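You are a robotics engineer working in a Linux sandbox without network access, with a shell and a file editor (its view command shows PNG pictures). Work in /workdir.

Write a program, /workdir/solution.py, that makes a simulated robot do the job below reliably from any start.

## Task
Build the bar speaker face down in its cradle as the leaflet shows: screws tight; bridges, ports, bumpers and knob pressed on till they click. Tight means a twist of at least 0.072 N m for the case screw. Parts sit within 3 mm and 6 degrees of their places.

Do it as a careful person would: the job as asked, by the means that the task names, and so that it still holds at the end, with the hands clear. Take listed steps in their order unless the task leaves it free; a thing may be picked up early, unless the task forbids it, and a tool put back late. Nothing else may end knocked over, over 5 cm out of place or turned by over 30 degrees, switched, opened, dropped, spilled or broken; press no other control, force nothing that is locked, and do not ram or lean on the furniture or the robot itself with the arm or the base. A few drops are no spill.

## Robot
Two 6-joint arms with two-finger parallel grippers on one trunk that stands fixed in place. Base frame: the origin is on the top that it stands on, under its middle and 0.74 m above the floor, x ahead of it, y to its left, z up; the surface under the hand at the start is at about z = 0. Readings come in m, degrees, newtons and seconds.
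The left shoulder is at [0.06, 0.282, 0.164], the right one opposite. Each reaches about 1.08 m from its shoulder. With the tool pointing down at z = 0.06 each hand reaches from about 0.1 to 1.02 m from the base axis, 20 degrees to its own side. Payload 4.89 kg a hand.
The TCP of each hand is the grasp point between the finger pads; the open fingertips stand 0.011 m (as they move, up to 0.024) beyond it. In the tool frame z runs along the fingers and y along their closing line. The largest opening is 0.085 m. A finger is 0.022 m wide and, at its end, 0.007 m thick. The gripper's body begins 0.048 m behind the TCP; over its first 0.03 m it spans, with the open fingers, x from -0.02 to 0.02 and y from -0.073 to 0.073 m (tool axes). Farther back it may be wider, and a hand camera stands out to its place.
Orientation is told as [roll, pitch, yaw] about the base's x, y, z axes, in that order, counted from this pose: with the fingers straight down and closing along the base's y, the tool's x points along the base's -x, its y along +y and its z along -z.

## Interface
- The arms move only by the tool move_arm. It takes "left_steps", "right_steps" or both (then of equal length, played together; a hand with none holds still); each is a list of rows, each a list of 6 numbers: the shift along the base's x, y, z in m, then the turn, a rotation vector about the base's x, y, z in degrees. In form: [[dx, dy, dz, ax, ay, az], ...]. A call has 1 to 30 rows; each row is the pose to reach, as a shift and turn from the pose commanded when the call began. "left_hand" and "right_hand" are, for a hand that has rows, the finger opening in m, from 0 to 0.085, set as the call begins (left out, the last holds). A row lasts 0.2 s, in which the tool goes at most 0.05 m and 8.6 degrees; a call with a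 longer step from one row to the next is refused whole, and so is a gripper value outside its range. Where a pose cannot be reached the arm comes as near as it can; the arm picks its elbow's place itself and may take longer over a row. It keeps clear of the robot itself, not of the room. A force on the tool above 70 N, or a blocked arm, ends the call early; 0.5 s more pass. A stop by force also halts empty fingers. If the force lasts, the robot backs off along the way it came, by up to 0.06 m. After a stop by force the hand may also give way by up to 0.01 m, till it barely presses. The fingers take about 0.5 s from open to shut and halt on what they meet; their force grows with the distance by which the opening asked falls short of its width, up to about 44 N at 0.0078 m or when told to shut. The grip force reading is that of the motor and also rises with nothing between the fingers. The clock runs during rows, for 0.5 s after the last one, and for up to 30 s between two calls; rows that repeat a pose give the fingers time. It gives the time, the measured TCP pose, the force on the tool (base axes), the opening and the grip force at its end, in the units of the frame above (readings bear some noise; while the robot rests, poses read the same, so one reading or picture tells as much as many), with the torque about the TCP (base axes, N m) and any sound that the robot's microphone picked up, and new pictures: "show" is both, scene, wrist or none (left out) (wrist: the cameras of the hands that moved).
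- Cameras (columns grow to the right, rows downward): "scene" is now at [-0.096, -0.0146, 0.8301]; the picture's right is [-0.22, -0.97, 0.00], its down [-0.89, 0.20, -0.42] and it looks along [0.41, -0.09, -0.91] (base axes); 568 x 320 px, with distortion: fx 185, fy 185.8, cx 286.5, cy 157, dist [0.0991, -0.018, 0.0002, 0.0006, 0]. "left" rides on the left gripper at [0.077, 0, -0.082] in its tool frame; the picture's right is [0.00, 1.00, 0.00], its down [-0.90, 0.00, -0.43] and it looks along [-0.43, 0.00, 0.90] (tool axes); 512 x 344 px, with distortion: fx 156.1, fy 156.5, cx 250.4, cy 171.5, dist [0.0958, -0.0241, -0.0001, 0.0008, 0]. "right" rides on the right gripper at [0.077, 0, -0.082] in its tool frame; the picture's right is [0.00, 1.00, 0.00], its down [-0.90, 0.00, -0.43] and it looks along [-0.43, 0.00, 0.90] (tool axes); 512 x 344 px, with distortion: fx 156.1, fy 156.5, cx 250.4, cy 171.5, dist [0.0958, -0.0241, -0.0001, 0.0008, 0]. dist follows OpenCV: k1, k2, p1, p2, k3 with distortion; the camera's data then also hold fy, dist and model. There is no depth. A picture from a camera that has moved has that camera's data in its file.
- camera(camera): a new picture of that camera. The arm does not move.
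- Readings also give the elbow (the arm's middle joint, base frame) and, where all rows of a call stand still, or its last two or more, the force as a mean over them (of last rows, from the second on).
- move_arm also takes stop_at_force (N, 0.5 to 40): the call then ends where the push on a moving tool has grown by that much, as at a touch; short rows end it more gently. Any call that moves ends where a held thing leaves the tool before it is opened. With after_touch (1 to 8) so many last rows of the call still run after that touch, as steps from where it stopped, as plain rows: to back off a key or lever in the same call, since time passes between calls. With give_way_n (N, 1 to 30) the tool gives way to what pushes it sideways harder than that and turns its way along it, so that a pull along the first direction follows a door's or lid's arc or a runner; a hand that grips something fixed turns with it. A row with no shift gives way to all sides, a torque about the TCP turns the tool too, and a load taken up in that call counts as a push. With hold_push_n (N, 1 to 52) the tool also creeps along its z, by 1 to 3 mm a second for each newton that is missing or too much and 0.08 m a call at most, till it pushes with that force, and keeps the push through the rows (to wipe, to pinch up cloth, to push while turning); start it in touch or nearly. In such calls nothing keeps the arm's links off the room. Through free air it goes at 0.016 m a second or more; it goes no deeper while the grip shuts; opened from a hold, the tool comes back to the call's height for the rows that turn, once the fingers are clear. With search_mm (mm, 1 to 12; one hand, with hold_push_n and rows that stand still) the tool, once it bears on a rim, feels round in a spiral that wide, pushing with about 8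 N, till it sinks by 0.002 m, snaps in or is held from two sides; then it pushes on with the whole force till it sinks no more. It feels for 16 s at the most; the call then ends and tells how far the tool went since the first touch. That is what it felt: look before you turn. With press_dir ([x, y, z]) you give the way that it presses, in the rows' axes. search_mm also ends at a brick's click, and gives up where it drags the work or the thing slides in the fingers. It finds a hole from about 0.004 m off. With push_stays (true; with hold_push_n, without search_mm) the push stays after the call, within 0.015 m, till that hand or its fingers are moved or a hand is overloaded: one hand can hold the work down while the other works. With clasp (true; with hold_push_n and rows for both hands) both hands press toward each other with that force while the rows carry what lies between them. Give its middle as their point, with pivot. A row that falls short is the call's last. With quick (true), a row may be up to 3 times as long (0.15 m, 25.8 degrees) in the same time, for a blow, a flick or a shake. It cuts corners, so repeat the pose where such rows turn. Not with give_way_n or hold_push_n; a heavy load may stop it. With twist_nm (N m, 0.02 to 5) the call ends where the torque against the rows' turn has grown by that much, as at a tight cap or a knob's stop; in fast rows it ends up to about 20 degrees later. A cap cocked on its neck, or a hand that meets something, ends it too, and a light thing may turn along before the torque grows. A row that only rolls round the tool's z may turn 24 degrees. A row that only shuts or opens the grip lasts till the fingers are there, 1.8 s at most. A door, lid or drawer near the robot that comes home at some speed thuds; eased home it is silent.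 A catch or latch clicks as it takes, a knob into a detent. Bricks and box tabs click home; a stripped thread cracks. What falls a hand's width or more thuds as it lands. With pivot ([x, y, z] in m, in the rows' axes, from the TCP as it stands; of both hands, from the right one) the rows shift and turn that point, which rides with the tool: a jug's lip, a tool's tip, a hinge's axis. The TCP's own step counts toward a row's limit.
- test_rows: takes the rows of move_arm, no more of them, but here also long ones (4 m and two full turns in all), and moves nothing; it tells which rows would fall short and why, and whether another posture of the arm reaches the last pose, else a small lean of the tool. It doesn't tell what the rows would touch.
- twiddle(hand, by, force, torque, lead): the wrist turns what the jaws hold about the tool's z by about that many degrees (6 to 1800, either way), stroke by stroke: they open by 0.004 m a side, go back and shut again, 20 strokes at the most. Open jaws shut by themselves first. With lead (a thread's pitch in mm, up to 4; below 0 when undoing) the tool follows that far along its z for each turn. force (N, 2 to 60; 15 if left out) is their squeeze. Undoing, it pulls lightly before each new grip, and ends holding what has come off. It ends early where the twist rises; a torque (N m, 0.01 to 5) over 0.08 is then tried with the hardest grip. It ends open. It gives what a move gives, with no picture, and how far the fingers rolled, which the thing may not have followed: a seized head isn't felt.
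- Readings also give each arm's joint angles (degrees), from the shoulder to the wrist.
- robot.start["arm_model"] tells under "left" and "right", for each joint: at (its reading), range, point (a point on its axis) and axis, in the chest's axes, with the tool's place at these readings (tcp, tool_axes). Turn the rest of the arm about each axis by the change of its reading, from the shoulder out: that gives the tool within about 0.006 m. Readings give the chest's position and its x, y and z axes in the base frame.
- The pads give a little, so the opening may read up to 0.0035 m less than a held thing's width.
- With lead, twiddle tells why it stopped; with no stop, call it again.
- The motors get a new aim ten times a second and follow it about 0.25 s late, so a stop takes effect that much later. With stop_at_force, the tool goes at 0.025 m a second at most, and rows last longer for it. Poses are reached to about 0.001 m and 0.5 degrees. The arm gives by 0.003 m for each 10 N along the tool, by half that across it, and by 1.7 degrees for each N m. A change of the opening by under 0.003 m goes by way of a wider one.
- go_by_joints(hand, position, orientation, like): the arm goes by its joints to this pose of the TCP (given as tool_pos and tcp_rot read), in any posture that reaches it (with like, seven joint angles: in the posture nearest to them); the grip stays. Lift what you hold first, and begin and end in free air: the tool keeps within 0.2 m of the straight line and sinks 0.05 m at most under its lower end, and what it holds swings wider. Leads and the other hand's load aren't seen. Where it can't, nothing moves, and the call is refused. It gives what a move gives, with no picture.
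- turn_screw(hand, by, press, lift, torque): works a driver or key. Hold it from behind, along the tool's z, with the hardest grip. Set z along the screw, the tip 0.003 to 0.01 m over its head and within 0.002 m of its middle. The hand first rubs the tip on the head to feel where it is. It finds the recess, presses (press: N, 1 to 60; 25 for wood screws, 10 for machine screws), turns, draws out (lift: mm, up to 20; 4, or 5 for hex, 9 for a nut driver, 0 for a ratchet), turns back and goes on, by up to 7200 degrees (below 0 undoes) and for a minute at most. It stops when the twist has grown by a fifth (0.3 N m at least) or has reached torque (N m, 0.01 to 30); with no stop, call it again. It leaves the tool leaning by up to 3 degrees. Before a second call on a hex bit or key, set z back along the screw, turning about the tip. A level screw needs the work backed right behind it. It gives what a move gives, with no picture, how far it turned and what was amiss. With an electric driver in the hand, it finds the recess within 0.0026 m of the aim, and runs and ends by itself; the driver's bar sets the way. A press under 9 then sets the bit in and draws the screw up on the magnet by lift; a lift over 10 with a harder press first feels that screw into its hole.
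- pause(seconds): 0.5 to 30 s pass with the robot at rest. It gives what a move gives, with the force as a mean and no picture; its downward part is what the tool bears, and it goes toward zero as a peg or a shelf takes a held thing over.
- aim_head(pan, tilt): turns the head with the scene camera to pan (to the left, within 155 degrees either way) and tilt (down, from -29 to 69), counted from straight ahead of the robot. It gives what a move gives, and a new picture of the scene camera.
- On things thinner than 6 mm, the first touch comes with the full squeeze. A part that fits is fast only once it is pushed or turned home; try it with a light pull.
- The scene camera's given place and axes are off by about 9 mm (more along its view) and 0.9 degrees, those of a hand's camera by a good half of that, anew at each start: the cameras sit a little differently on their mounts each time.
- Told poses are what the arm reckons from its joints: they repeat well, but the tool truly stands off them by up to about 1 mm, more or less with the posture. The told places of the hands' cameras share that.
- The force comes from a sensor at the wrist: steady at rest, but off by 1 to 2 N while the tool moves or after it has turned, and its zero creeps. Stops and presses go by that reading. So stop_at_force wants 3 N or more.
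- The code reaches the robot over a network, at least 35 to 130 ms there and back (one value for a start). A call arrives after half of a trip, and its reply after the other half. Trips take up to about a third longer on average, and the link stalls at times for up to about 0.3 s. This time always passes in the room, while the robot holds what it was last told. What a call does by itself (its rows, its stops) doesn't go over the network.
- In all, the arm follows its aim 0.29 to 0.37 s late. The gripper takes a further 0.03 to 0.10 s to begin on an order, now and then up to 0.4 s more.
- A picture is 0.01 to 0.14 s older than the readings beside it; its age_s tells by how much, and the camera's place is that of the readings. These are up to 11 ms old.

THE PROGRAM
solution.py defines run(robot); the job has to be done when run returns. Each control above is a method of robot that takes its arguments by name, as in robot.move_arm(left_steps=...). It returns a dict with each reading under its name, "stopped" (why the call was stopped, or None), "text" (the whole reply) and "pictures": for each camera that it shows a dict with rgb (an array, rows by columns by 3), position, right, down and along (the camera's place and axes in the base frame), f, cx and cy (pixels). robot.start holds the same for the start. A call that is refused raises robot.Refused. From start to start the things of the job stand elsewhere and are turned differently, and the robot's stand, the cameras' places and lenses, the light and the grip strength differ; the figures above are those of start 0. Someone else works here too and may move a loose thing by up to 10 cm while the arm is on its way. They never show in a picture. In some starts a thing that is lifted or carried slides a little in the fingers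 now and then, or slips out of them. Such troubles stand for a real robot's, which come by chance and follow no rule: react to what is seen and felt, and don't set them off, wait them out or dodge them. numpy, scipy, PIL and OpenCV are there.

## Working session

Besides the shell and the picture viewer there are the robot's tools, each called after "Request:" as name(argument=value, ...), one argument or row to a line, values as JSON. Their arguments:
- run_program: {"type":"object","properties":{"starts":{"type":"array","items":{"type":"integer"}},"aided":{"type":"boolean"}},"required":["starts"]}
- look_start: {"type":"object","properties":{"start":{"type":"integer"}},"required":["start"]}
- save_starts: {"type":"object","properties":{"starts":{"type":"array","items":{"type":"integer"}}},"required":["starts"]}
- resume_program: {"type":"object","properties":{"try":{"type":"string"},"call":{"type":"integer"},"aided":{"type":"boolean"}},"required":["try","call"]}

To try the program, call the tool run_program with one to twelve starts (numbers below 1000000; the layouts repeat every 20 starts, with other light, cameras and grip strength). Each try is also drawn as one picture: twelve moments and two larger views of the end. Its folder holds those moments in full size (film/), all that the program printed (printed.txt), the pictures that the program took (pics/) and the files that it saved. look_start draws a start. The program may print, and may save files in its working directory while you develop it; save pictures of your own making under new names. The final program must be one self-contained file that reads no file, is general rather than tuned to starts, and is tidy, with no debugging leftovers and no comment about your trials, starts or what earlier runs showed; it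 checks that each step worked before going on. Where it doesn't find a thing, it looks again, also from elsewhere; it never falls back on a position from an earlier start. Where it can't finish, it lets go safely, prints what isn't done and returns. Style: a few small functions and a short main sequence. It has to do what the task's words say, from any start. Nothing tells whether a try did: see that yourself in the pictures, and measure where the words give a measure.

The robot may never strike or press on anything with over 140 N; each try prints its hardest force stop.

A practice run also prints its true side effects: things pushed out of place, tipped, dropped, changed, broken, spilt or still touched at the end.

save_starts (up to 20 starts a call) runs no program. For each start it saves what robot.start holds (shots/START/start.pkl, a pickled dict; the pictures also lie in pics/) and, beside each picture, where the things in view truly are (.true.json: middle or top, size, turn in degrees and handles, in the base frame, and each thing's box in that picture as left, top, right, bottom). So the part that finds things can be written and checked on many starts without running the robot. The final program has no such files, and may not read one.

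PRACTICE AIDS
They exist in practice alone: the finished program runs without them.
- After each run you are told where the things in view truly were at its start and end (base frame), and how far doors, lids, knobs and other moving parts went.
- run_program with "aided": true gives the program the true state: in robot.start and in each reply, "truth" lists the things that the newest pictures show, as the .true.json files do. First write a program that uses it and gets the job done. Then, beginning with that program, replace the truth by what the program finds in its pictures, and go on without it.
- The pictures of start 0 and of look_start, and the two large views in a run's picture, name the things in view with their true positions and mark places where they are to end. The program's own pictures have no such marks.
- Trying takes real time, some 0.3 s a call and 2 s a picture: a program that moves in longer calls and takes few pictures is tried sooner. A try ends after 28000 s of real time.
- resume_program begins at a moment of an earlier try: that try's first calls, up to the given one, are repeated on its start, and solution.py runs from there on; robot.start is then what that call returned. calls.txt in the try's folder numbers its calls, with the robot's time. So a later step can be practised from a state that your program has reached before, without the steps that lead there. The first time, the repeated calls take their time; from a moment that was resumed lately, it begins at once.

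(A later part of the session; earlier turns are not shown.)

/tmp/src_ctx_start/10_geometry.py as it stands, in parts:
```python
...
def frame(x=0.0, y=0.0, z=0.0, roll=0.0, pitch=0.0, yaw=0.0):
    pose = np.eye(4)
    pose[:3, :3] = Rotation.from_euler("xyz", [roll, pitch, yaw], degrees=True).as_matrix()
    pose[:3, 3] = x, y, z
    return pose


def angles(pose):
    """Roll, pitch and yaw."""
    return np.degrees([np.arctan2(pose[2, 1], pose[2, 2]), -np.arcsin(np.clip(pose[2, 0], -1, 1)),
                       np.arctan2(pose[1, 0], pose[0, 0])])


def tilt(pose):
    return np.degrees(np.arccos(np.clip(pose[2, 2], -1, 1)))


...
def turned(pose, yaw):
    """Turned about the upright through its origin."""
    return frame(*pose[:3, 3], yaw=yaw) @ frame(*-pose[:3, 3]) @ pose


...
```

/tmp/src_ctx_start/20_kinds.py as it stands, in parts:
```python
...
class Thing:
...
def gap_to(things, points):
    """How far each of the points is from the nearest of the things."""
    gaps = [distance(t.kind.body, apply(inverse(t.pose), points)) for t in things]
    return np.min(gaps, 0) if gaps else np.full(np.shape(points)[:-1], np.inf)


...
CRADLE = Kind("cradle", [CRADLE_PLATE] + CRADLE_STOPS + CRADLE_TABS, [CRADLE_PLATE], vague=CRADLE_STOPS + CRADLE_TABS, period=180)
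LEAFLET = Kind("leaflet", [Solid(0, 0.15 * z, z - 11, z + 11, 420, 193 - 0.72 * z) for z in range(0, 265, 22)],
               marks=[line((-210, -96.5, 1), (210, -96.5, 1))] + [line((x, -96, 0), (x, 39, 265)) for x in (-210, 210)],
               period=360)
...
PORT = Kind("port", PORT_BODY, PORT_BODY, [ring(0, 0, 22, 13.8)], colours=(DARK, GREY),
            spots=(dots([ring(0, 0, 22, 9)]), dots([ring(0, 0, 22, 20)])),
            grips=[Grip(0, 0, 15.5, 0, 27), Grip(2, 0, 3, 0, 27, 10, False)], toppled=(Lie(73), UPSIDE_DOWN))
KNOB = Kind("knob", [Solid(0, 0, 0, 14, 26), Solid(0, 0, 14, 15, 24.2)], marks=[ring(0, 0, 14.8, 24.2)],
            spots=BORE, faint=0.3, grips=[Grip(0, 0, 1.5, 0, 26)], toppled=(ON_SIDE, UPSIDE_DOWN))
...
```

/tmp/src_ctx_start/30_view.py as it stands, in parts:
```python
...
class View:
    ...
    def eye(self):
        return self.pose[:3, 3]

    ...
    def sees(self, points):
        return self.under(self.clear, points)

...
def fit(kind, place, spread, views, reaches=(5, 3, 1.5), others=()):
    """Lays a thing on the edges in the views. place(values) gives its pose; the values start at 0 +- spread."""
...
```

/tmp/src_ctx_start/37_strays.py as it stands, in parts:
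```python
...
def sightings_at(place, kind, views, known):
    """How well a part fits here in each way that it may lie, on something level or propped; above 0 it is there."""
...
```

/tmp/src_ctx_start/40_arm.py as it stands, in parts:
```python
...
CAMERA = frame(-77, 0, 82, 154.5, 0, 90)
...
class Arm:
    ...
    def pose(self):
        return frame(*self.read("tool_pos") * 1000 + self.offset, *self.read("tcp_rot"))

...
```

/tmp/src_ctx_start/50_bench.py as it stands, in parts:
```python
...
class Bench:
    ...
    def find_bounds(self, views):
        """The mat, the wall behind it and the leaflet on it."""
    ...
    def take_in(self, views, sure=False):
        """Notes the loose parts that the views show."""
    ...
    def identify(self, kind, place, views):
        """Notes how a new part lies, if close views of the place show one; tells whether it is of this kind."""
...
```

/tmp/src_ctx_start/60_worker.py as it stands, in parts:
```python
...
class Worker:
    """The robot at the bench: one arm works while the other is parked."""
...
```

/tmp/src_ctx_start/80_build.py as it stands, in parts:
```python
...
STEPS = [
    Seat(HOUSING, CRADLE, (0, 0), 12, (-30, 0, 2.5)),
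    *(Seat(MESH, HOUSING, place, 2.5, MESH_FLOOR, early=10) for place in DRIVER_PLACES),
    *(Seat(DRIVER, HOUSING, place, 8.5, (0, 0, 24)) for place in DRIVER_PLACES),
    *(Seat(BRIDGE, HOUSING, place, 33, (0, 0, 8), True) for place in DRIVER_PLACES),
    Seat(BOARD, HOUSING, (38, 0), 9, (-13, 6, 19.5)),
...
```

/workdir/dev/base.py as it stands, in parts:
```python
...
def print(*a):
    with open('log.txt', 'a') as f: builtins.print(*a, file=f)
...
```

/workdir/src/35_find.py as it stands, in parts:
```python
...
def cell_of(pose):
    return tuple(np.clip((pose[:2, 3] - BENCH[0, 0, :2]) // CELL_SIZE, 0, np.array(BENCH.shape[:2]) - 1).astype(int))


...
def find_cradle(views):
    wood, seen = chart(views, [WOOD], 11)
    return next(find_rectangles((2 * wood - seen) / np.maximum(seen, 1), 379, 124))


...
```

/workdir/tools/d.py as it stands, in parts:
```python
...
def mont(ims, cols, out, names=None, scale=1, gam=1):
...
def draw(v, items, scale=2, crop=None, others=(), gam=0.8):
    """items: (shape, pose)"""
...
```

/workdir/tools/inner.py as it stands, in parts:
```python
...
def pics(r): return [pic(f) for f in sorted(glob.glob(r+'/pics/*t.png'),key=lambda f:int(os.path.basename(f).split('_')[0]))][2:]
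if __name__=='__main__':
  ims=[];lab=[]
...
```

```bash
cd /workdir/tools; cat > r258.py <<'E'
from inner import *
import d
r='/workdir/runs/048_start258'
vs=pics(r)
L=[l.split() for l in open(r+'/calls.txt')]
ts=[float(l[1]) for l in L if l[3]=='camera']
print(len(vs),len(ts))
port=np.array([652,243,11.])
for k,(v,t) in enumerate(zip(vs,ts)):
    if k<40 or t>1360: print(k,v.name,int(t),v.eye.round(),v.hand[:3,3].round(),'sees' if v.sees(port) else '', int(np.linalg.norm(v.eye-port)))
E
python r258.py | awk 'NR<45 || NR%1==0' | cut -c1-90 | head -150; cat ../src/40_arm.py | head -150
```

```text
395 395
0 013_right 22 [279.  -2. 330.] [333.  -1. 231.]  548
1 016_right 25 [281. -80. 251.] [382. -80. 200.] sees 547
2 020_right 29 [291. -57. 207.] [292.  20. 125.] sees 508
3 025_right 38 [ 345. -151.  232.] [ 293. -207.  150.]  546
4 029_right 42 [ 237. -152.  232.] [ 292. -207.  150.]  614
5 032_right 46 [ 238. -262.  233.] [ 291. -207.  151.]  689
6 036_right 50 [ 346. -262.  232.] [ 292. -207.  150.]  630
7 038_right 51 [ 346. -263.  158.] [ 292. -208.   76.]  608
8 040_right 54 [ 238. -261.  157.] [ 292. -207.   75.]  668
9 043_right 58 [ 238. -152.  157.] [ 292. -207.   75.]  591
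10 046_right 61 [ 344. -150.  157.] [ 292. -207.   75.]  520
11 051_right 69 [ 289. -242.  260.] [ 323. -215.  157.]  654
12 054_right 72 [ 344. -470.  260.] [ 388. -478.  157.]  815
13 058_right 75 [ 214. -666.  261.] [ 237. -703.  157.]  1039
14 061_right 78 [ 422. -589.  280.] [ 493. -621.  198.]  904
15 065_right 80 [ 429. -388.  280.] [ 512. -381.  205.]  721
16 068_right 83 [ 407. -202.  280.] [ 472. -161.  198.]  575
17 077_left 97 [279.   3. 328.] [332.   3. 229.]  545
18 081_left 100 [286. -82. 249.] [386. -81. 198.] sees 544
19 084_left 104 [ 296. -106.  205.] [ 296. -183.  123.]  535
20 088_left 107 [350. 100. 230.] [295.  45. 148.]  399
21 091_left 111 [241.  98. 231.] [295.  44. 149.] sees 488
22 095_left 115 [241.  -9. 231.] [295.  46. 149.]  529
23 098_left 118 [322. -27. 231.] [295.  46. 149.]  479
24 100_left 120 [320. -28. 156.] [295.  45.  74.]  452
25 103_left 123 [241. -10. 155.] [295.  45.  73.]  503
26 105_left 126 [241. 100. 156.] [296.  45.  74.]  458
27 108_left 129 [350. 100. 155.] [295.  45.  73.]  364
28 112_left 135 [287. 243. 259.] [322. 216. 155.]  440
29 116_left 138 [344. 473. 258.] [388. 481. 155.]  457
30 119_left 141 [212. 668. 259.] [235. 706. 155.]  660
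31 122_left 144 [422. 590. 279.] [491. 624. 197.]  495
32 126_left 147 [428. 390. 279.] [512. 383. 204.]  378
33 129_left 150 [407. 205. 279.] [472. 165. 197.] sees 365
34 133_left 160 [438.  -4. 206.] [436. -81. 123.]  380
35 135_left 161 [437.  -4. 151.] [435. -81.  69.]  356
36 157_left 191 [164. 151. 140.] [80. 88. 98.]  513
37 160_left 194 [ 94. 240. 180.] [ 83. 163.  98.]  582
38 164_left 198 [ 26. 151. 141.] [129. 136.  99.] sees 646
39 167_left 201 [ 95.  82. 141.] [179. 144.  99.]  594
85 810_left 1367 [325. 251. 205.] [399. 231. 123.]  380
86 812_left 1368 [325. 251. 165.] [399. 231.  83.]  361
87 819_left 1378 [237.   0. 209.] [314.   0. 127.]  519
88 831_left 1396 [163.  35. 218.] [181. -32. 129.]  570
89 834_left 1399 [168. 231. 219.] [181. 210. 109.]  527
90 837_left 1402 [272. 366. 218.] [296. 359. 109.]  450
91 840_left 1405 [239. 549. 218.] [260. 564. 109.]  554
92 843_left 1407 [319. 641. 219.] [367. 681. 125.]  558
93 846_left 1410 [512. 543. 229.] [580. 562. 140.]  396
94 849_left 1413 [445. 319. 219.] [504. 303. 125.] sees 303
95 852_left 1416 [368.  55. 228.] [413.   2. 139.]  403
96 856_left 1423 [650. 314. 141.] [643. 210.  99.] sees 148
97 859_left 1427 [603. 296. 140.] [707. 289.  99.] sees 148
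98 862_left 1430 [583. 248. 140.] [661. 317.  99.] sees 146
99 865_left 1441 [666. 324. 180.] [608. 274.  98.] sees 188
100 868_left 1443 [604. 297. 181.] [545. 248.  99.] sees 184
101 871_left 1449 [578. 234. 180.] [636. 284.  98.] sees 185
102 878_right 1471 [164. -34. 220.] [182.  34. 132.]  598
103 881_right 1474 [ 169. -230.  220.] [ 182. -207.  111.]  707
104 884_right 1477 [ 271. -364.  220.] [ 296. -357.  111.]  746
105 887_right 1480 [ 240. -546.  220.] [ 261. -561.  111.]  914
106 890_right 1482 [ 320. -638.  221.] [ 368. -677.  127.]  964
107 893_right 1485 [ 514. -542.  229.] [ 581. -560.  141.]  826
108 896_right 1488 [ 446. -317.  220.] [ 505. -301.  126.]  632
109 899_right 1491 [368. -52. 231.] [413.   1. 142.]  464
110 905_right 1502 [ 664. -332.  207.] [ 641. -358.  100.]  607
111 908_right 1505 [ 666. -356.  208.] [ 641. -381.  101.]  631
112 915_left 1523 [287. 244. 258.] [322. 217. 154.]  440
113 918_left 1527 [345. 473. 259.] [388. 480. 156.]  456
114 921_left 1530 [212. 667. 258.] [236. 705. 155.]  659
115 924_left 1533 [422. 591. 278.] [491. 624. 196.]  496
116 927_left 1536 [427. 390. 278.] [511. 383. 203.]  378
117 930_left 1539 [407. 205. 279.] [472. 165. 196.] sees 365
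118 933_left 1544 [649. 315. 140.] [642. 210.  99.] sees 147
119 936_left 1548 [602. 296. 141.] [706. 289.  99.] sees 148
120 939_left 1551 [583. 249. 140.] [662. 318.  99.] sees 146
121 942_left 1562 [668. 332. 181.] [609. 282.  98.] sees 192
122 945_left 1566 [605. 307. 181.] [656. 249.  99.] sees 187
123 948_left 1570 [600. 244. 140.] [679. 312.  99.] sees 139
124 956_right 1589 [ 287. -243.  260.] [ 322. -216.  157.]  657
125 959_right 1592 [ 346. -470.  260.] [ 389. -478.  157.]  815
126 962_right 1595 [ 214. -666.  261.] [ 237. -704.  157.]  1039
127 965_right 1598 [ 423. -589.  280.] [ 493. -621.  198.]  903
128 968_right 1601 [ 428. -388.  279.] [ 512. -381.  204.]  721
129 971_right 1604 [ 407. -203.  280.] [ 473. -162.  199.]  575
130 974_right 1612 [ 650. -354.  207.] [ 650. -388.  100.]  627
131 977_right 1616 [ 665. -346.  207.] [ 640. -371.  100.]  620
132 980_right 1619 [ 668. -326.  208.] [ 644. -353.  101.]  602
133 985_right 1632 [163. -34. 220.] [181.  34. 132.]  599
134 988_right 1634 [ 169. -230.  221.] [ 182. -207.  111.]  707
135 991_right 1637 [ 273. -364.  221.] [ 298. -357.  111.]  745
136 994_right 1640 [ 239. -547.  220.] [ 260. -562.  110.]  915
137 997_right 1642 [ 320. -638.  220.] [ 367. -678.  126.]  964
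138 1000_right 1645 [ 514. -542.  230.] [ 581. -559.  141.]  826
139 1003_right 1648 [ 446. -317.  220.] [ 506. -301.  126.]  631
140 1006_right 1651 [368. -52. 231.] [413.   1. 143.]  465
141 1011_right 1661 [ 652. -352.  208.] [ 651. -387.  101.]  626
142 1014_right 1665 [ 666. -337.  207.] [ 642. -363.  100.]  612
143 1017_right 1668 [ 666. -357.  207.] [ 641. -382.  100.]  631
144 1024_left 1686 [162.  37. 218.] [180. -30. 130.]  570
145 1027_left 1689 [168. 232. 219.] [181. 209. 109.]  526
146 1030_left 1692 [271. 366. 218.] [296. 359. 108.]  450
147 1033_left 1695 [238. 548. 218.] [260. 563. 109.]  554
148 1036_left 1697 [319. 641. 219.] [367. 681. 125.]  558
149 1039_left 1700 [512. 544. 228.] [579. 562. 140.]  396
150 1042_left 1703 [446. 319. 218.] [505. 303. 124.] sees 302
151 1045_left 1706 [366.  55. 228.] [411.   2. 140.]  405
152 1048_left 1713 [650. 314. 141.] [643. 210.  99.] sees 148
153 1051_left 1717 [604. 296. 140.] [708. 288.  99.] sees 147
154 1054_left 1719 [583. 247. 140.] [662. 315.  98.] sees 146
155 1061_right 1738 [ 287. -242.  259.] [ 323. -215.  156.]  656
156 1064_right 1741 [ 346. -470.  261.] [ 390. -478.  157.]  815
157 1067_right 1744 [ 213. -666.  261.] [ 236. -703.  157.]  1040
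158 1070_right 1747 [ 423. -589.  280.] [ 493. -621.  198.]  903
159 1074_right 1750 [ 428. -388.  281.] [ 512. -381.  206.]  721
160 1077_right 1753 [ 407. -204.  279.] [ 472. -162.  198.]  575
161 1080_right 1761 [ 652. -356.  208.] [ 651. -391.  100.]  630
162 1083_right 1765 [ 664. -348.  208.] [ 639. -373.  101.]  623
163 1086_right 1768 [ 666. -329.  206.] [ 643. -355.   99.]  604
164 1093_left 1785 [288. 244. 258.] [322. 217. 155.]  440
165 1096_left 1789 [344. 472. 258.] [388. 479. 155.]  456
166 1099_left 1792 [212. 669. 259.] [235. 706. 155.]  660
167 1102_left 1795 [422. 591. 278.] [491. 624. 196.]  495
168 1105_left 1798 [427. 391. 279.] [511. 383. 204.]  379
169 1108_left 1801 [406. 204. 278.] [472. 164. 196.] sees 365
170 1111_left 1806 [649. 313. 141.] [642. 209.  99.] sees 147
171 1114_left 1809 [603. 294. 140.] [707. 287.  98.] sees 147
172 1117_left 1812 [583. 249. 141.] [662. 317.  99.] sees 147
173 1120_left 1824 [669. 331. 180.] [611. 280.  99.] sees 191
174 1123_left 1828 [606. 304. 180.] [656. 246.  98.] sees 185
175 1126_left 1832 [600. 243. 141.] [680. 311.  99.] sees 139
176 1132_left 1846 [163.  36. 218.] [180. -31. 129.]  570
177 1135_left 1849 [168. 232. 219.] [181. 210. 109.]  527
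178 1138_left 1852 [272. 366. 219.] [296. 359. 109.]  450
179 1141_left 1855 [239. 548. 219.] [260. 563. 109.]  553
180 1144_left 1857 [319. 641. 218.] [366. 681. 124.]  558
181 1147_left 1860 [513. 544. 229.] [580. 562. 140.]  396
182 1150_left 1863 [444. 319. 218.] [504. 303. 124.] sees 303
183 1153_left 1866 [368.  54. 229.] [412.   2. 140.]  404
184 1156_left 1873 [648. 315. 140.] [642. 210.  99.] sees 147
185 1159_left 1877 [603. 295. 141.] [707. 288.  99.] sees 148
186 1162_left 1880 [582. 248. 140.] [661. 317.  99.] sees 147
187 1169_right 1899 [163. -35. 220.] [181.  33. 132.]  600
188 1172_right 1902 [ 170. -230.  221.] [ 183. -207.  111.]  706
189 1175_right 1904 [ 272. -364.  220.] [ 297. -356.  111.]  745
190 1178_right 1907 [ 240. -547.  220.] [ 261. -561.  111.]  914
191 1181_right 1910 [ 321. -637.  220.] [ 367. -677.  126.]  963
192 1184_right 1912 [ 514. -542.  231.] [ 581. -560.  142.]  826
193 1187_right 1915 [ 446. -318.  221.] [ 506. -301.  126.]  632
# ---------------------------------------------------------------- arms
# The hand's frame has its origin at the TCP, z up the fingers, y along their closing line and the camera at -x.

TRAVEL = 125.0          # height of the TCP at which hand and load clear all but the leaflet
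HIGH = 330.0            # at which they clear that too
LOW = 100.0             # and down to which an empty hand may go
CAMERA = frame(-77, 0, 82, 154.5, 0, 90)
WRIST = np.array([0.0, 0.0, 242.0])
SHOULDER_OFFSET = 134.0
NEAREST, FARTHEST = 258.0, 880.0    # of the wrist from the arm's own axis
TWIST_LIMIT = 165.0
DOWN = [0, 0, -1]


def hand_solids(gap):
    return gripper_solids(gap) + [Solid(-65, 0, 66, 115, 70, 46), Solid(0, 0, 78, 140, 106), Solid(0, 0, 140, 200, 106)]


@cache
def hand_points(gap):
    points = skeleton(hand_solids(gap))
    return np.vstack([points[points[:, 2] < 20], points[points[:, 2] > 20][::3]])


def reaches_under(hand):
    """Whether the hand leans in under a collar or the ledge of the robot's stand."""
    return tilt(hand) > 40 and distance(COLLARS + [LEDGE._replace(bottom=0)], hand[:3, 3]) < 45


def above(hand, height):
    """Straight up from a pose of the hand, or from under something back along the fingers."""
    return hand @ frame(z=1.5 * height) if reaches_under(hand) else raised(hand, height)


class Arm:
    """One arm with its gripper and camera; both arms share one dict of the newest readings."""

    def __init__(self, robot, side, readings):
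        self.robot, self.side, self.readings = robot, side, readings
        self.sign = 1 if side == "left" else -1
        self.axis = np.array([60.0, self.sign * 420.0])
        self.hub, self.parked = frame(*self.around(350, 0), 200), frame(*self.around(450, 100), 300, yaw=self.sign * 100)
        self.parked_limbs = self.limbs(self.parked)[:5]
        self.mount, self.offset = CAMERA, np.zeros(3)
        self.clicks = self.knocks = 0

    def read(self, name):
        return np.array(self.readings[f"{self.side}_{name}"], float)

    @property
    def pose(self):
        return frame(*self.read("tool_pos") * 1000 + self.offset, *self.read("tcp_rot"))

    @property
    def gap(self):
        return float(self.read("finger_gap")) * 1000

    def around(self, radius, bearing):
        """A place seen from the arm's own axis; the bearing counts from straight ahead outward."""
        return self.axis + radius * np.array([np.cos(np.radians(bearing)), self.sign * np.sin(np.radians(bearing))])

    def span(self, pose):
        return apply(pose, WRIST)[:2] - self.axis

    def heading(self, pose):
        x, y = self.span(pose)
        return np.degrees(np.arctan2(y, x) + self.sign * np.arcsin(min(1, SHOULDER_OFFSET / np.hypot(x, y))))

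    def twist(self, pose):
        """About how far the last joint is turned at this pose."""
        return wrap(angles(pose)[2] - self.heading(pose))

    def in_range(self, pose):
        return NEAREST <= np.linalg.norm(self.span(pose)) <= FARTHEST and abs(self.twist(pose)) < TWIST_LIMIT - 10

    def limbs(self, pose):
        """Balls (x, y, z, radius) along each link of the arm, from its foot to its wrist."""
        foot = frame(*self.axis, yaw=self.heading(pose)) @ np.diag([1, -self.sign, 1, 1])
        hand = inverse(foot) @ pose
        wrist = apply(hand, WRIST)
        x, _, z = wrist - 100 * unit(np.cross((0, 1, 0), hand[:3, 2]))
        reach = np.hypot(x, z - 164)
        rise = np.arctan2(z - 164, x) + np.arccos(min(1, (425 ** 2 + reach ** 2 - 392 ** 2) / (2 * 425 * reach)))
        elbow = [(425 * np.cos(rise), y, 164 + 425 * np.sin(rise)) for y in (138, 7)]
        joints = apply(foot, [(0, 0, 0), (0, 0, 164), (0, 155, 164), *elbow, (x, 0, z), (x, SHOULDER_OFFSET, z), wrist])
        joints = np.c_[joints, (76, 86, 76, 55, 50, 48, 45, 45)]
        return np.linspace(joints[:-1], joints[1:], 9, axis=1)

    def rows(self, poses):
        now = self.pose
        turns = Rotation.from_matrix([p[:3, :3] @ now[:3, :3].T for p in poses]).as_rotvec(degrees=True)
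        for before, turn in zip(turns, turns[1:]):
            if np.linalg.norm(turn - before) > 180:
                turn -= 360 * unit(turn)
        return np.c_[[(p[:3, 3] - now[:3, 3]) / 1000 for p in poses], turns].tolist()

    def play(self, poses, gap=None, **options):
        """One call of move_arm through these poses."""
        if gap is not None:
            options[f"{self.side}_hand"] = float(np.clip(gap, 0, 85)) / 1000
        try:
            reply = self.robot.move_arm(**{f"{self.side}_steps": self.rows(poses)}, **options)
        except self.robot.Refused as refusal:
            raise Trouble(f"a move was refused: {refusal}") from refusal
        self.readings.update(reply)
        self.clicks += len(re.findall("snap|click", "".join(re.findall("heard:.*", reply["text"]))))
        return reply

    def way(self, start, end, step=44.0):
        """Poses from start to end that keep off the arm's own axis and within the last joint's range."""
        a, b = (np.r_[p[:3, 3], angles(p)[:2], self.heading(p) + self.twist(p)] for p in (start, end))
        nearest = min(NEAREST + 15, *(np.linalg.norm(self.span(p)) for p in (start, end)))
        turn = np.hypot(np.linalg.norm(b[3:5] - a[3:5]), abs(b[5] - a[5]) + abs(b[3] - a[3]))
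        count = int(max(np.linalg.norm(b[:3] - a[:3]) / step, turn / 8.0)) + 1
        while True:
            poses = [frame(*values) for values in np.linspace(a, b, count + 1)]
            for pose in poses:
                span = self.span(pose)
                pose[:2, 3] += unit(span) * max(0, nearest - np.linalg.norm(span))
            if np.linalg.norm(np.diff([p[:3, 3] for p in poses], axis=0), axis=1).max() < 48:
                return poses[1:]
            count += 1

    def can_follow(self, route, then):
        route = [pose for pose in route[:-1] if apart(pose, self.pose) > 1] + route[-1:]
        stride = len(route) // (30 - len(then)) + 1
        tests = (self.rows(route[-1 - first::-stride][::-1] + list(then)) for first in range(stride))
        return all("fall short" not in self.robot.test_rows(**{f"{self.side}_steps": rows})["text"] for rows in tests)

    def follow(self, poses, gap=None, rest=0):
        poses = poses + poses[-1:] * rest
        for first in range(0, len(poses), 29):
            reply = self.play(poses[max(0, first - 1):first + 29], gap)
            self.knocks += bool(reply["stopped"]) and "left the tool" not in reply["stopped"]
            if reply["stopped"] or "out of reach" in reply["text"]:
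                raise Trouble(f"the {self.side} arm stopped: {reply['stopped'] or 'out of reach'}")

    def move(self, pose, gap=None, step=44.0, rest=0):
        self.follow(self.way(self.pose, pose, step), gap, rest)

    def feel_down(self, pose, slowly, step=2.0):
        """Goes down to the pose or until it meets something, the last stretch slowly; tells how far above it ended."""
        for goal, length, force in ((above(pose, slowly), 4.5, 6), (pose, step, 4)):
            if goal is pose or self.pose[2, 3] > goal[2, 3] + 2:
                self.play(self.way(self.pose, goal, length)[:30], stop_at_force=force)
        return self.pose[2, 3] - pose[2, 3]

    def feel(self, point):
        """Shuts the fingers and feels for the top of something at this point; tells how much higher it is."""
        pose = frame(*point, yaw=angles(self.pose)[2]) @ frame(z=fingertip(0))
```

```bash
cd /workdir/tools; cat > rp.py <<'E'
"""replay of calibration and first survey from the pictures of a final run"""
from inner import *
import d
def replay(r, verbose=True):
    vs=pics(r)
    for v in vs: v.side=v.name.split('_')[1]
    class R: start={}
    w=Worker(R); survey=[]
    k=0
    for arm in w.arms:
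        n=k
        while n<len(vs) and vs[n].side==arm.side and (n<k+11 or vs[n].eye[2]>250): n+=1
        mine=vs[k:n]; k=n
        cal=[mine[0]]+mine[2:11]; cradle=find_cradle(mine[:1])
        def place(values):
            arm.mount = CAMERA @ frame(*values[:6])
            for view in cal: view.pose = view.hand @ arm.mount
            return cradle @ frame(*values[6:8], yaw=values[8])
        found = fit(CRADLE, place, [6, 6, 6, 0.6, 0.6, 0.6, 10, 10, 2], cal, (16, 12, 8, 5, 3, 1.5, 1.5))
        w.bench.built = w.bench.built or [Thing(CRADLE, turned(found.pose, 180 * (found.pose[0, 1] < 0)))]
        arm.offset = (w.bench.built[0].pose - found.pose)[:3, 3]
        for v in vs:
            if v.side==arm.side:
                if v not in cal+mine[1:2]: v.hand=frame(*arm.offset)@v.hand
                v.pose=v.hand@arm.mount
        survey+=mine[:2]+mine[11:]
    w.bench.find_bounds(survey); w.bench.take_in(survey,sure=True); w.arm=w.arms[1]; w.views=survey
    if verbose:
        print('wall',w.bench.wall,'leaflet',w.bench.tall[0].pose[:3,3],angles(w.bench.tall[0].pose))
        for t in w.bench.loose: print(t.kind.name,t.pose[:2,3].round(),t.sure)
    return w,vs
if __name__=='__main__':
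    w,vs=replay('/workdir/runs/048_start258')
    d.log=lambda *a: print(*a)
    port=np.array([652,243,11.])
    for k in (range(96,99),range(99,102),range(118,121),range(121,124)):
        views=[vs[i] for i in k]
        ss=sorted(sightings_at(port,PORT,views,w.bench.known),key=lambda s:-s.score)[:3]
        print([(round(s.score,2),s.pose[:3,3].round(),round(tilt(s.pose))) for s in ss])
    print(gap_to(w.bench.tall,port), w.bench.on_mat[cell_of(frame(*port))])
    mont([draw(vs[i],[(PORT,frame(652,243,0)),(LEAFLET,w.bench.tall[0].pose)],1) for i in (33,94,96,97,98,99)],2,'a')
E
python rp.py
```

```text
wall 740.0 leaflet [619.99 -52.45   0.  ] [  0.    -0.   -87.51]
front housing [436. -89.] True
rear shell [ 369. -375.] True
sound board [410. 250.] True
cell pack [390. 388.] True
driver [222. 416.] True
port [142. 314.] True
bumper [476. 221.] True
bridge [314. 223.] True
bridge [567. 251.] True
driver [151.  15.] True
bumper [293. 300.] True
knob [424. 153.] True
mesh disc [110. 236.] True
mesh disc [ 95. 148.] False
screw [ 193. -276.] True
screw [ 194. -567.] True
screw [147. -88.] True
screw [  89. -255.] True
[(np.float64(0.65), array([652., 242.,   0.]), 0), (np.float64(0.65), array([652., 242.,   0.]), 0), (np.float64(0.65), array([652., 242.,   0.]), 0)]
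[(np.float64(0.65), array([652., 242.,   0.]), 0), (np.float64(0.65), array([652., 242.,   0.]), 0), (np.float64(0.64), array([652., 242.,   0.]), 0)]
[(np.float64(0.64), array([652., 242.,   0.]), 0), (np.float64(0.63), array([652., 242.,   0.]), 0), (np.float64(0.63), array([652., 242.,   0.]), 0)]
[(np.float64(0.67), array([652., 242.,   0.]), 0), (np.float64(0.67), array([652., 242.,   0.]), 0), (np.float64(0.67), array([652., 242.,   0.]), 0)]
83.77587982377673 True
```

View /workdir/v/a.png

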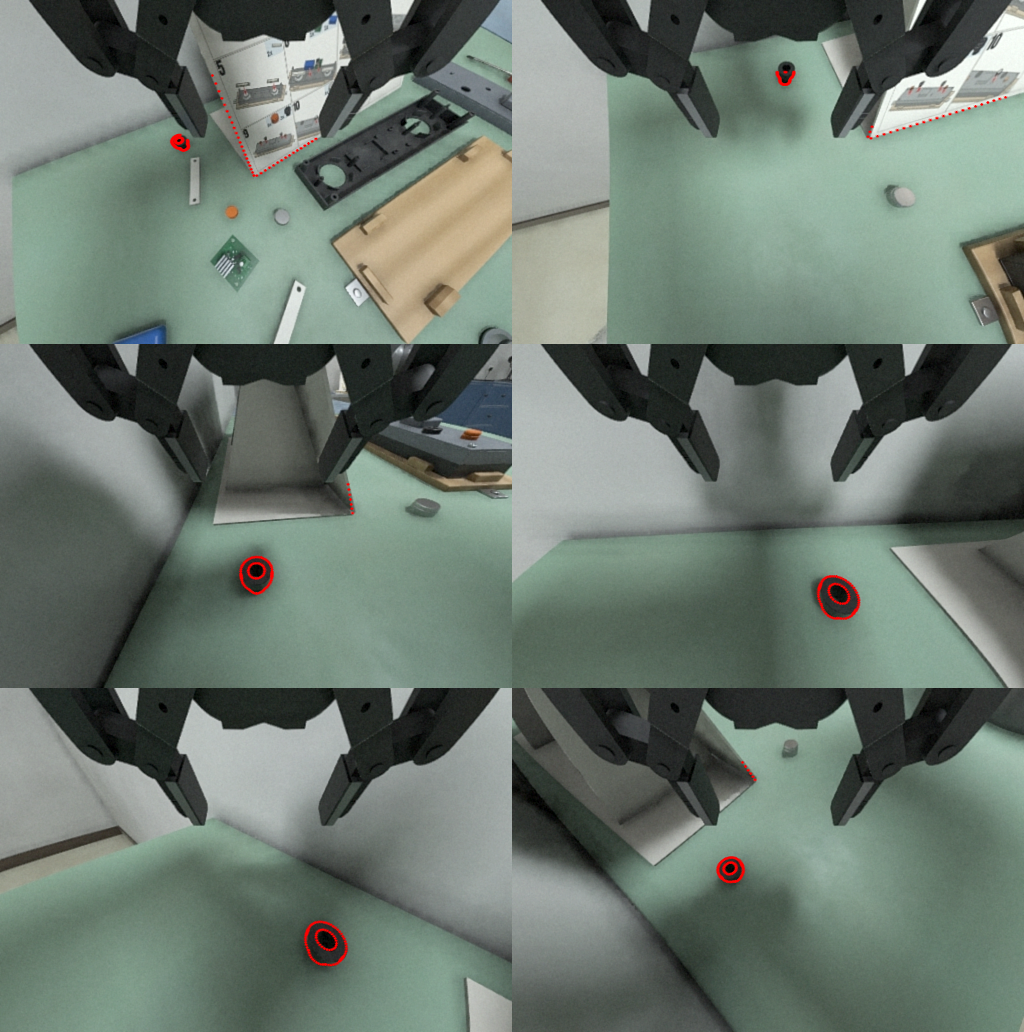

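```bash
cd /workdir/tools; cat > t.py <<'E'
from rp import *
w,vs=replay('/workdir/runs/048_start258',False)
d.log=lambda *a: print(*a)
b=w.bench
for s in STEPS[:-2]:
    host=next(t for t in b.built if t.kind is s.host); b.built.append(Thing(s.kind,host.pose@frame(*s.place,s.z)))
b.loose=[t for t in b.loose if t.kind is KNOB]
for sv,cl in ((range(88,96),[range(96,99),range(99,102)]),(range(112,118),[range(118,121),range(121,124)])):
    views=[vs[i] for i in sv]; b.take_in(views)
    print([(t.kind.name,t.pose[:2,3].round(),t.sure) for t in b.loose])
    leads=b.leads(PORT,views,views[-1].hand[:3,3],np.inf); print(leads)
    for place,k in zip(leads,cl):
        print(b.identify(PORT,place,[vs[i] for i in k]))
    b.loose=[t for t in b.loose if t.kind is KNOB]
E
python t.py; sed -n 850,880p ../runs/048_start258/calls.txt; cat ../src/30_view.py
```

```text
[('knob', array([424., 153.]), np.True_)]
[array([649.05, 247.16,   9.92]), array([664., 236.,   3.])]
identify port  [649. 247.  10.] 3 score 0.66 [652.  242.4  18. ] tilt 0
True
identify port  [664. 236.   3.] 3 score -0.02 [652.1 242.6  17.6] tilt 13
False
[('knob', array([424., 153.]), np.True_)]
[array([652.19, 248.95,  10.14])]
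identify port  [652. 249.  10.] 3 score 0.63 [651.9 242.3  18. ] tilt 0
True
850 1521.2 s test_rows
851 1523.8 s move_arm
852 1523.9 s camera
853 1524.0 s test_rows
854 1527.6 s move_arm
855 1527.7 s camera
856 1527.9 s test_rows
857 1530.6 s move_arm
858 1530.7 s camera
859 1530.8 s test_rows
860 1533.6 s move_arm
861 1533.7 s camera
862 1533.8 s test_rows
863 1536.3 s move_arm
864 1536.5 s camera
865 1536.6 s test_rows
866 1539.1 s move_arm
867 1539.2 s camera
868 1541.1 s test_rows
869 1544.2 s move_arm
870 1544.3 s camera
871 1544.5 s test_rows
872 1548.2 s move_arm
873 1548.3 s camera
874 1548.4 s test_rows
875 1551.0 s move_arm
876 1551.1 s camera
877 1556.6 s test_rows
878 1562.5 s move_arm
879 1562.6 s camera
880 1562.7 s test_rows
# ---------------------------------------------------------------- pictures

FINGER = [(0, 6, 8), (6, 11, 11), (11, 38, 14.5)]       # its thickness between two heights above its tip


def fingertip(gap):
    """How far the fingertips stand beyond the TCP."""
    return np.interp(gap, [0, 20, 40, 55, 70, 85], [24.3, 24.3, 22.9, 20.6, 16.8, 11.0])


def gripper_solids(gap):
    tip = -fingertip(gap)
    solids = [Solid(0, 0, tip + 58, 100, 40, 120 + gap * 0.3)]
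    for side in (-1, 1):
        solids += [Solid(0, side * (gap + thick) / 2, tip + low, tip + high, 22, thick) for low, high, thick in FINGER]
        solids += [Solid(0, side * (gap / 2 + 12), tip + 38, tip + 58, 30, 32)]
    return solids


def sample(image, pixels):
    pixels = np.asarray(pixels, np.float32)
    flat = pixels.reshape(len(pixels), -1, 2)
    values = cv2.remap(image, flat, None, cv2.INTER_CUBIC, borderMode=cv2.BORDER_REPLICATE)
    return values.reshape(pixels.shape[:-1] + image.shape[2:])


class View:
    """A picture of a hand camera, with where that camera and its hand were."""

    def __init__(self, picture, mount, hand, gap):
        self.rgb = np.asarray(picture["rgb"], np.float32)
        self.focus = np.array([picture["f"], picture["fy"]])
        self.centre = np.array([picture["cx"], picture["cy"]])
        self.distortion = np.array(picture["dist"], float)
        self.pose, self.hand, self.gap = hand @ mount, hand, gap

    @property
    def eye(self):
        return self.pose[:3, 3]

    def project(self, points):
        local = (points - self.eye) @ self.pose[:3, :3]
        depth = np.maximum(local[..., 2], 1e-3)
        x, y = local[..., 0] / depth, local[..., 1] / depth
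        k1, k2, p1, p2, k3 = self.distortion
        r = np.minimum(x * x + y * y, 3.5)
        gain = 1 + r * (k1 + r * (k2 + r * k3)) + 2 * np.clip(p1 * y + p2 * x, -0.1, 0.1)
        return np.clip(np.stack([x * gain + p2 * r, y * gain + p1 * r], -1) * self.focus + self.centre, -3e3, 3e3)

    def on_level(self, pixels, z):
        """Where the rays of these pixels meet the height z."""
        flat = cv2.undistortPointsIter((np.reshape(pixels, (-1, 1, 2)) - self.centre) / self.focus, np.eye(3),
                                       self.distortion, None, None, (cv2.TERM_CRITERIA_COUNT, 20, 0))[:, 0]
        rays = np.c_[flat, np.ones(len(flat))] @ self.pose[:3, :3].T
        return self.eye + rays * (z - self.eye[2]) / np.minimum(rays[:, 2:], -0.01)

    def filled_by(self, solids, pose):
        mask = np.zeros(self.rgb.shape[:2], np.uint8)
        for solid in solids:
            pixels = self.project(apply(pose, skeleton([solid])))
            cv2.fillConvexPoly(mask, cv2.convexHull(np.int32(pixels.round())), 1)
        return mask > 0

    @cached_property
    def clear(self):
        """The part of the picture that is off its rim and covered by neither the gripper nor the robot's stand."""
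        pixels = np.moveaxis(np.indices(self.rgb.shape[:2])[::-1], 0, -1)
        coarse = pixels[1::3, 1::3]
        stand = pierced(STAND, self.on_level(coarse, 0), self.eye).reshape(coarse.shape[:2])
        inner = np.linalg.norm(pixels - self.centre, axis=-1) < 1.62 * self.focus[0]
        inner &= cv2.resize(np.uint8(stand), inner.shape[::-1]) == 0
        mask = np.uint8(inner & ~self.filled_by(gripper_solids(self.gap), self.hand))
        return cv2.erode(mask, np.ones((5, 5)), borderValue=0) > 0

    @cached_property
    def mat_colour(self):
        """Found by a test that a warm or a cool cast does not upset."""
        pixels = cv2.blur(self.rgb, (4, 4))[::4, ::4]
        r, g, b = np.log(np.moveaxis(pixels, -1, 0) + 1)
        green = pixels[(2 * g - r - b > 0.2) & (abs(r - b) < 0.33) & (g > r - 0.04) & (pixels[..., 1] > 50)]
        return np.median(green, 0) if len(green) else np.full(3, 128.0)

    @cached_property
    def tones(self):
        """How green, how warm and how light each pixel is, with the mat as the measure."""
        r, g, b = np.moveaxis(cv2.GaussianBlur(self.rgb, (0, 0), 0.9) / self.mat_colour * (135, 165, 140), -1, 0)
        total = r + g + b
        return np.float32([(2 * g - r - b) / (total + 45), (r - b) / (total + 45), total / 440])

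    @cached_property
    def colours(self):
        green, warm, light = self.tones
        return np.select([~self.clear, warm < -0.22, (warm > 0.25) & (abs(green + 0.11) < 0.08), warm > 0.09,
                          green > 0.18, light < 0.26, green < 0.07],
                         [HIDDEN, BLUE, ORANGE, WOOD, GREEN, DARK, GREY], MAT).astype(np.uint8)

    @cached_property
    def grain(self):
        """For each pixel a complex number: how clear an edge is there, and twice the angle of its normal."""
        down, right = np.gradient(cv2.GaussianBlur(np.log(self.rgb + 30), (0, 0), 1.2), axis=(0, 1))
        grain = np.mean((right + 1j * down) ** 2, -1)
        return np.complex64(self.clear * grain / (abs(grain) + 0.02 ** 2))

    def under(self, image, points):
        """What an image of the picture's size holds at these points."""
        columns, rows = np.clip(self.project(points).round(), 0, np.array(image.shape[1::-1]) - 1).astype(int).T
        return image[rows.T, columns.T]

    def sees(self, points):
        return self.under(self.clear, points)

    def across(self, points, outward):
        """The pixels of edge points, and the directions across the edges in the picture."""
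        pixels = self.project(points)
        along = self.project(points + 0.1 * unit(np.cross(self.eye - points, outward))) - pixels
        return pixels, unit(np.c_[-along[:, 1], along[:, 0]])

    def find_edges(self, points, outward, reach, shade):
        """The clearest edge within reach of each point: its pixel, its normal and its contrast."""
        pixels, normal = self.across(points, outward)
        steps = np.arange(-reach - 2, reach + 2.1, 0.25)
        lines = pixels[:, None] + steps[:, None] * normal[:, None]
        sideways = (normal[:, ::-1] * (0.8, -0.8))[:, None]
        colours = sum(sample(self.rgb, lines + k * sideways) for k in (-1, 0, 1)) / 3
        mat = unit(self.mat_colour)
        colours = 2 * (colours - (1 - shade) * (colours @ mat)[..., None] * mat)
        slope = 4 * np.linalg.norm(gaussian_filter1d(colours, 2.4, axis=1, order=1), axis=2)[:, 7:-7]
        before, here, after = slope[:, :-2], slope[:, 1:-1], slope[:, 2:]
        peaks = here * ((here >= before) & (here >= after))
        best = np.arange(len(points)), np.argmax(peaks * (1 - 0.6 * (steps[8:-8] / reach) ** 2), 1)
        offset = steps[8:-8][best[1]] + np.clip((before - after)[best] / np.minimum(before - 2 * here + after, -1e-6)[best], -1, 1) / 8
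        return pixels + offset[:, None] * normal, normal, peaks[best]


def exposed(kind, pose, points, view):
    """Which of these points of a thing the view shows."""
    eye = apply(inverse(pose), view.eye)
    return view.sees(apply(pose, points)) & ~pierced([grown(s, -0.3) for s in kind.body], points, eye)


def covered(things, points, eye, behind=False):
    """Which points lie behind one of the things."""
    hidden = np.zeros(len(points), bool)
    for thing in things:
        back = inverse(thing.pose)
        hidden |= pierced([grown(s, 1) for s in thing.kind.body], apply(back, points), apply(back, eye), behind)
    return hidden


def seen_edges(kind, pose, view, others=()):
    """Points on the edges of a thing that the view shows, and their normals, in the thing's frame."""
    eye = apply(inverse(pose), view.eye)
    outline = kind.body if is_toppled(pose) and kind is not CELL else kind.outline
    points, outward = silhouette(outline, eye) if outline else np.empty((2, 0, 3))
    if kind.marks:
        marks = np.vstack(kind.marks)
        marks = marks[exposed(kind, pose, marks[:, :3], view)]
        points, outward = np.vstack([points, marks[:, :3]]), np.vstack([outward, normals(marks, eye)])
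    there = apply(pose, points)
    seen = view.sees(there) & ~pierced(kind.vague, points, eye, behind=True) & ~covered(others, there, view.eye)
    return points[seen], outward[seen]


Fit = namedtuple("Fit", "pose values support")      # the support is the share of the thing's edges that were found


def fit(kind, place, spread, views, reaches=(5, 3, 1.5), others=()):
    """Lays a thing on the edges in the views. place(values) gives its pose; the values start at 0 +- spread."""
    values, spread = np.zeros(len(spread)), np.array(spread, float)
    for reach in reaches:
        pose, matches = place(values), []
        shade = Kind.shade if is_toppled(pose) else kind.shade
        for view in views:
            points, outward = seen_edges(kind, pose, view, others)
            if len(points):
                matches.append((view, points, *view.find_edges(apply(pose, points), outward @ pose[:3, :3].T, reach, shade)))
        if not matches:
            return Fit(pose, values, 0.0)

        def misses(trial):
            there = place(trial)
            return np.concatenate([np.sum((view.project(apply(there, points)) - pixels) * normal, 1)
                                   for view, points, pixels, normal, _ in matches])

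        contrast = np.concatenate([match[-1] for match in matches])
        trust = contrast ** 2 / (contrast ** 2 + 6 ** 2)
        miss, change = misses(values), np.zeros(len(values))
        slopes = np.array([(misses(values + 0.01 * step) - miss) / 0.01 for step in np.eye(len(values))]).T
        for scale in np.geomspace(reach, reach / 5, 8):
            weighted = slopes.T * trust / (1 + ((miss + slopes @ change) / scale) ** 2)
            change = -np.linalg.solve(weighted @ slopes + np.diag(0.3 / spread ** 2), weighted @ miss + 0.3 * values / spread ** 2)
        values = values + change
    support = np.mean((abs(miss + slopes @ change) < 0.47 * reach) * np.clip(contrast / 3 - 0.7, 0, 1))
    return Fit(place(values), values, support)


def fit_level(kind, pose, views, reaches=(5, 3, 1.5), others=()):
    """Fits a thing that stands at a known height."""
    return fit(kind, lambda v: frame(v[0], v[1]) @ turned(pose, v[2]), [5, 5, 5], views, reaches, others)
```

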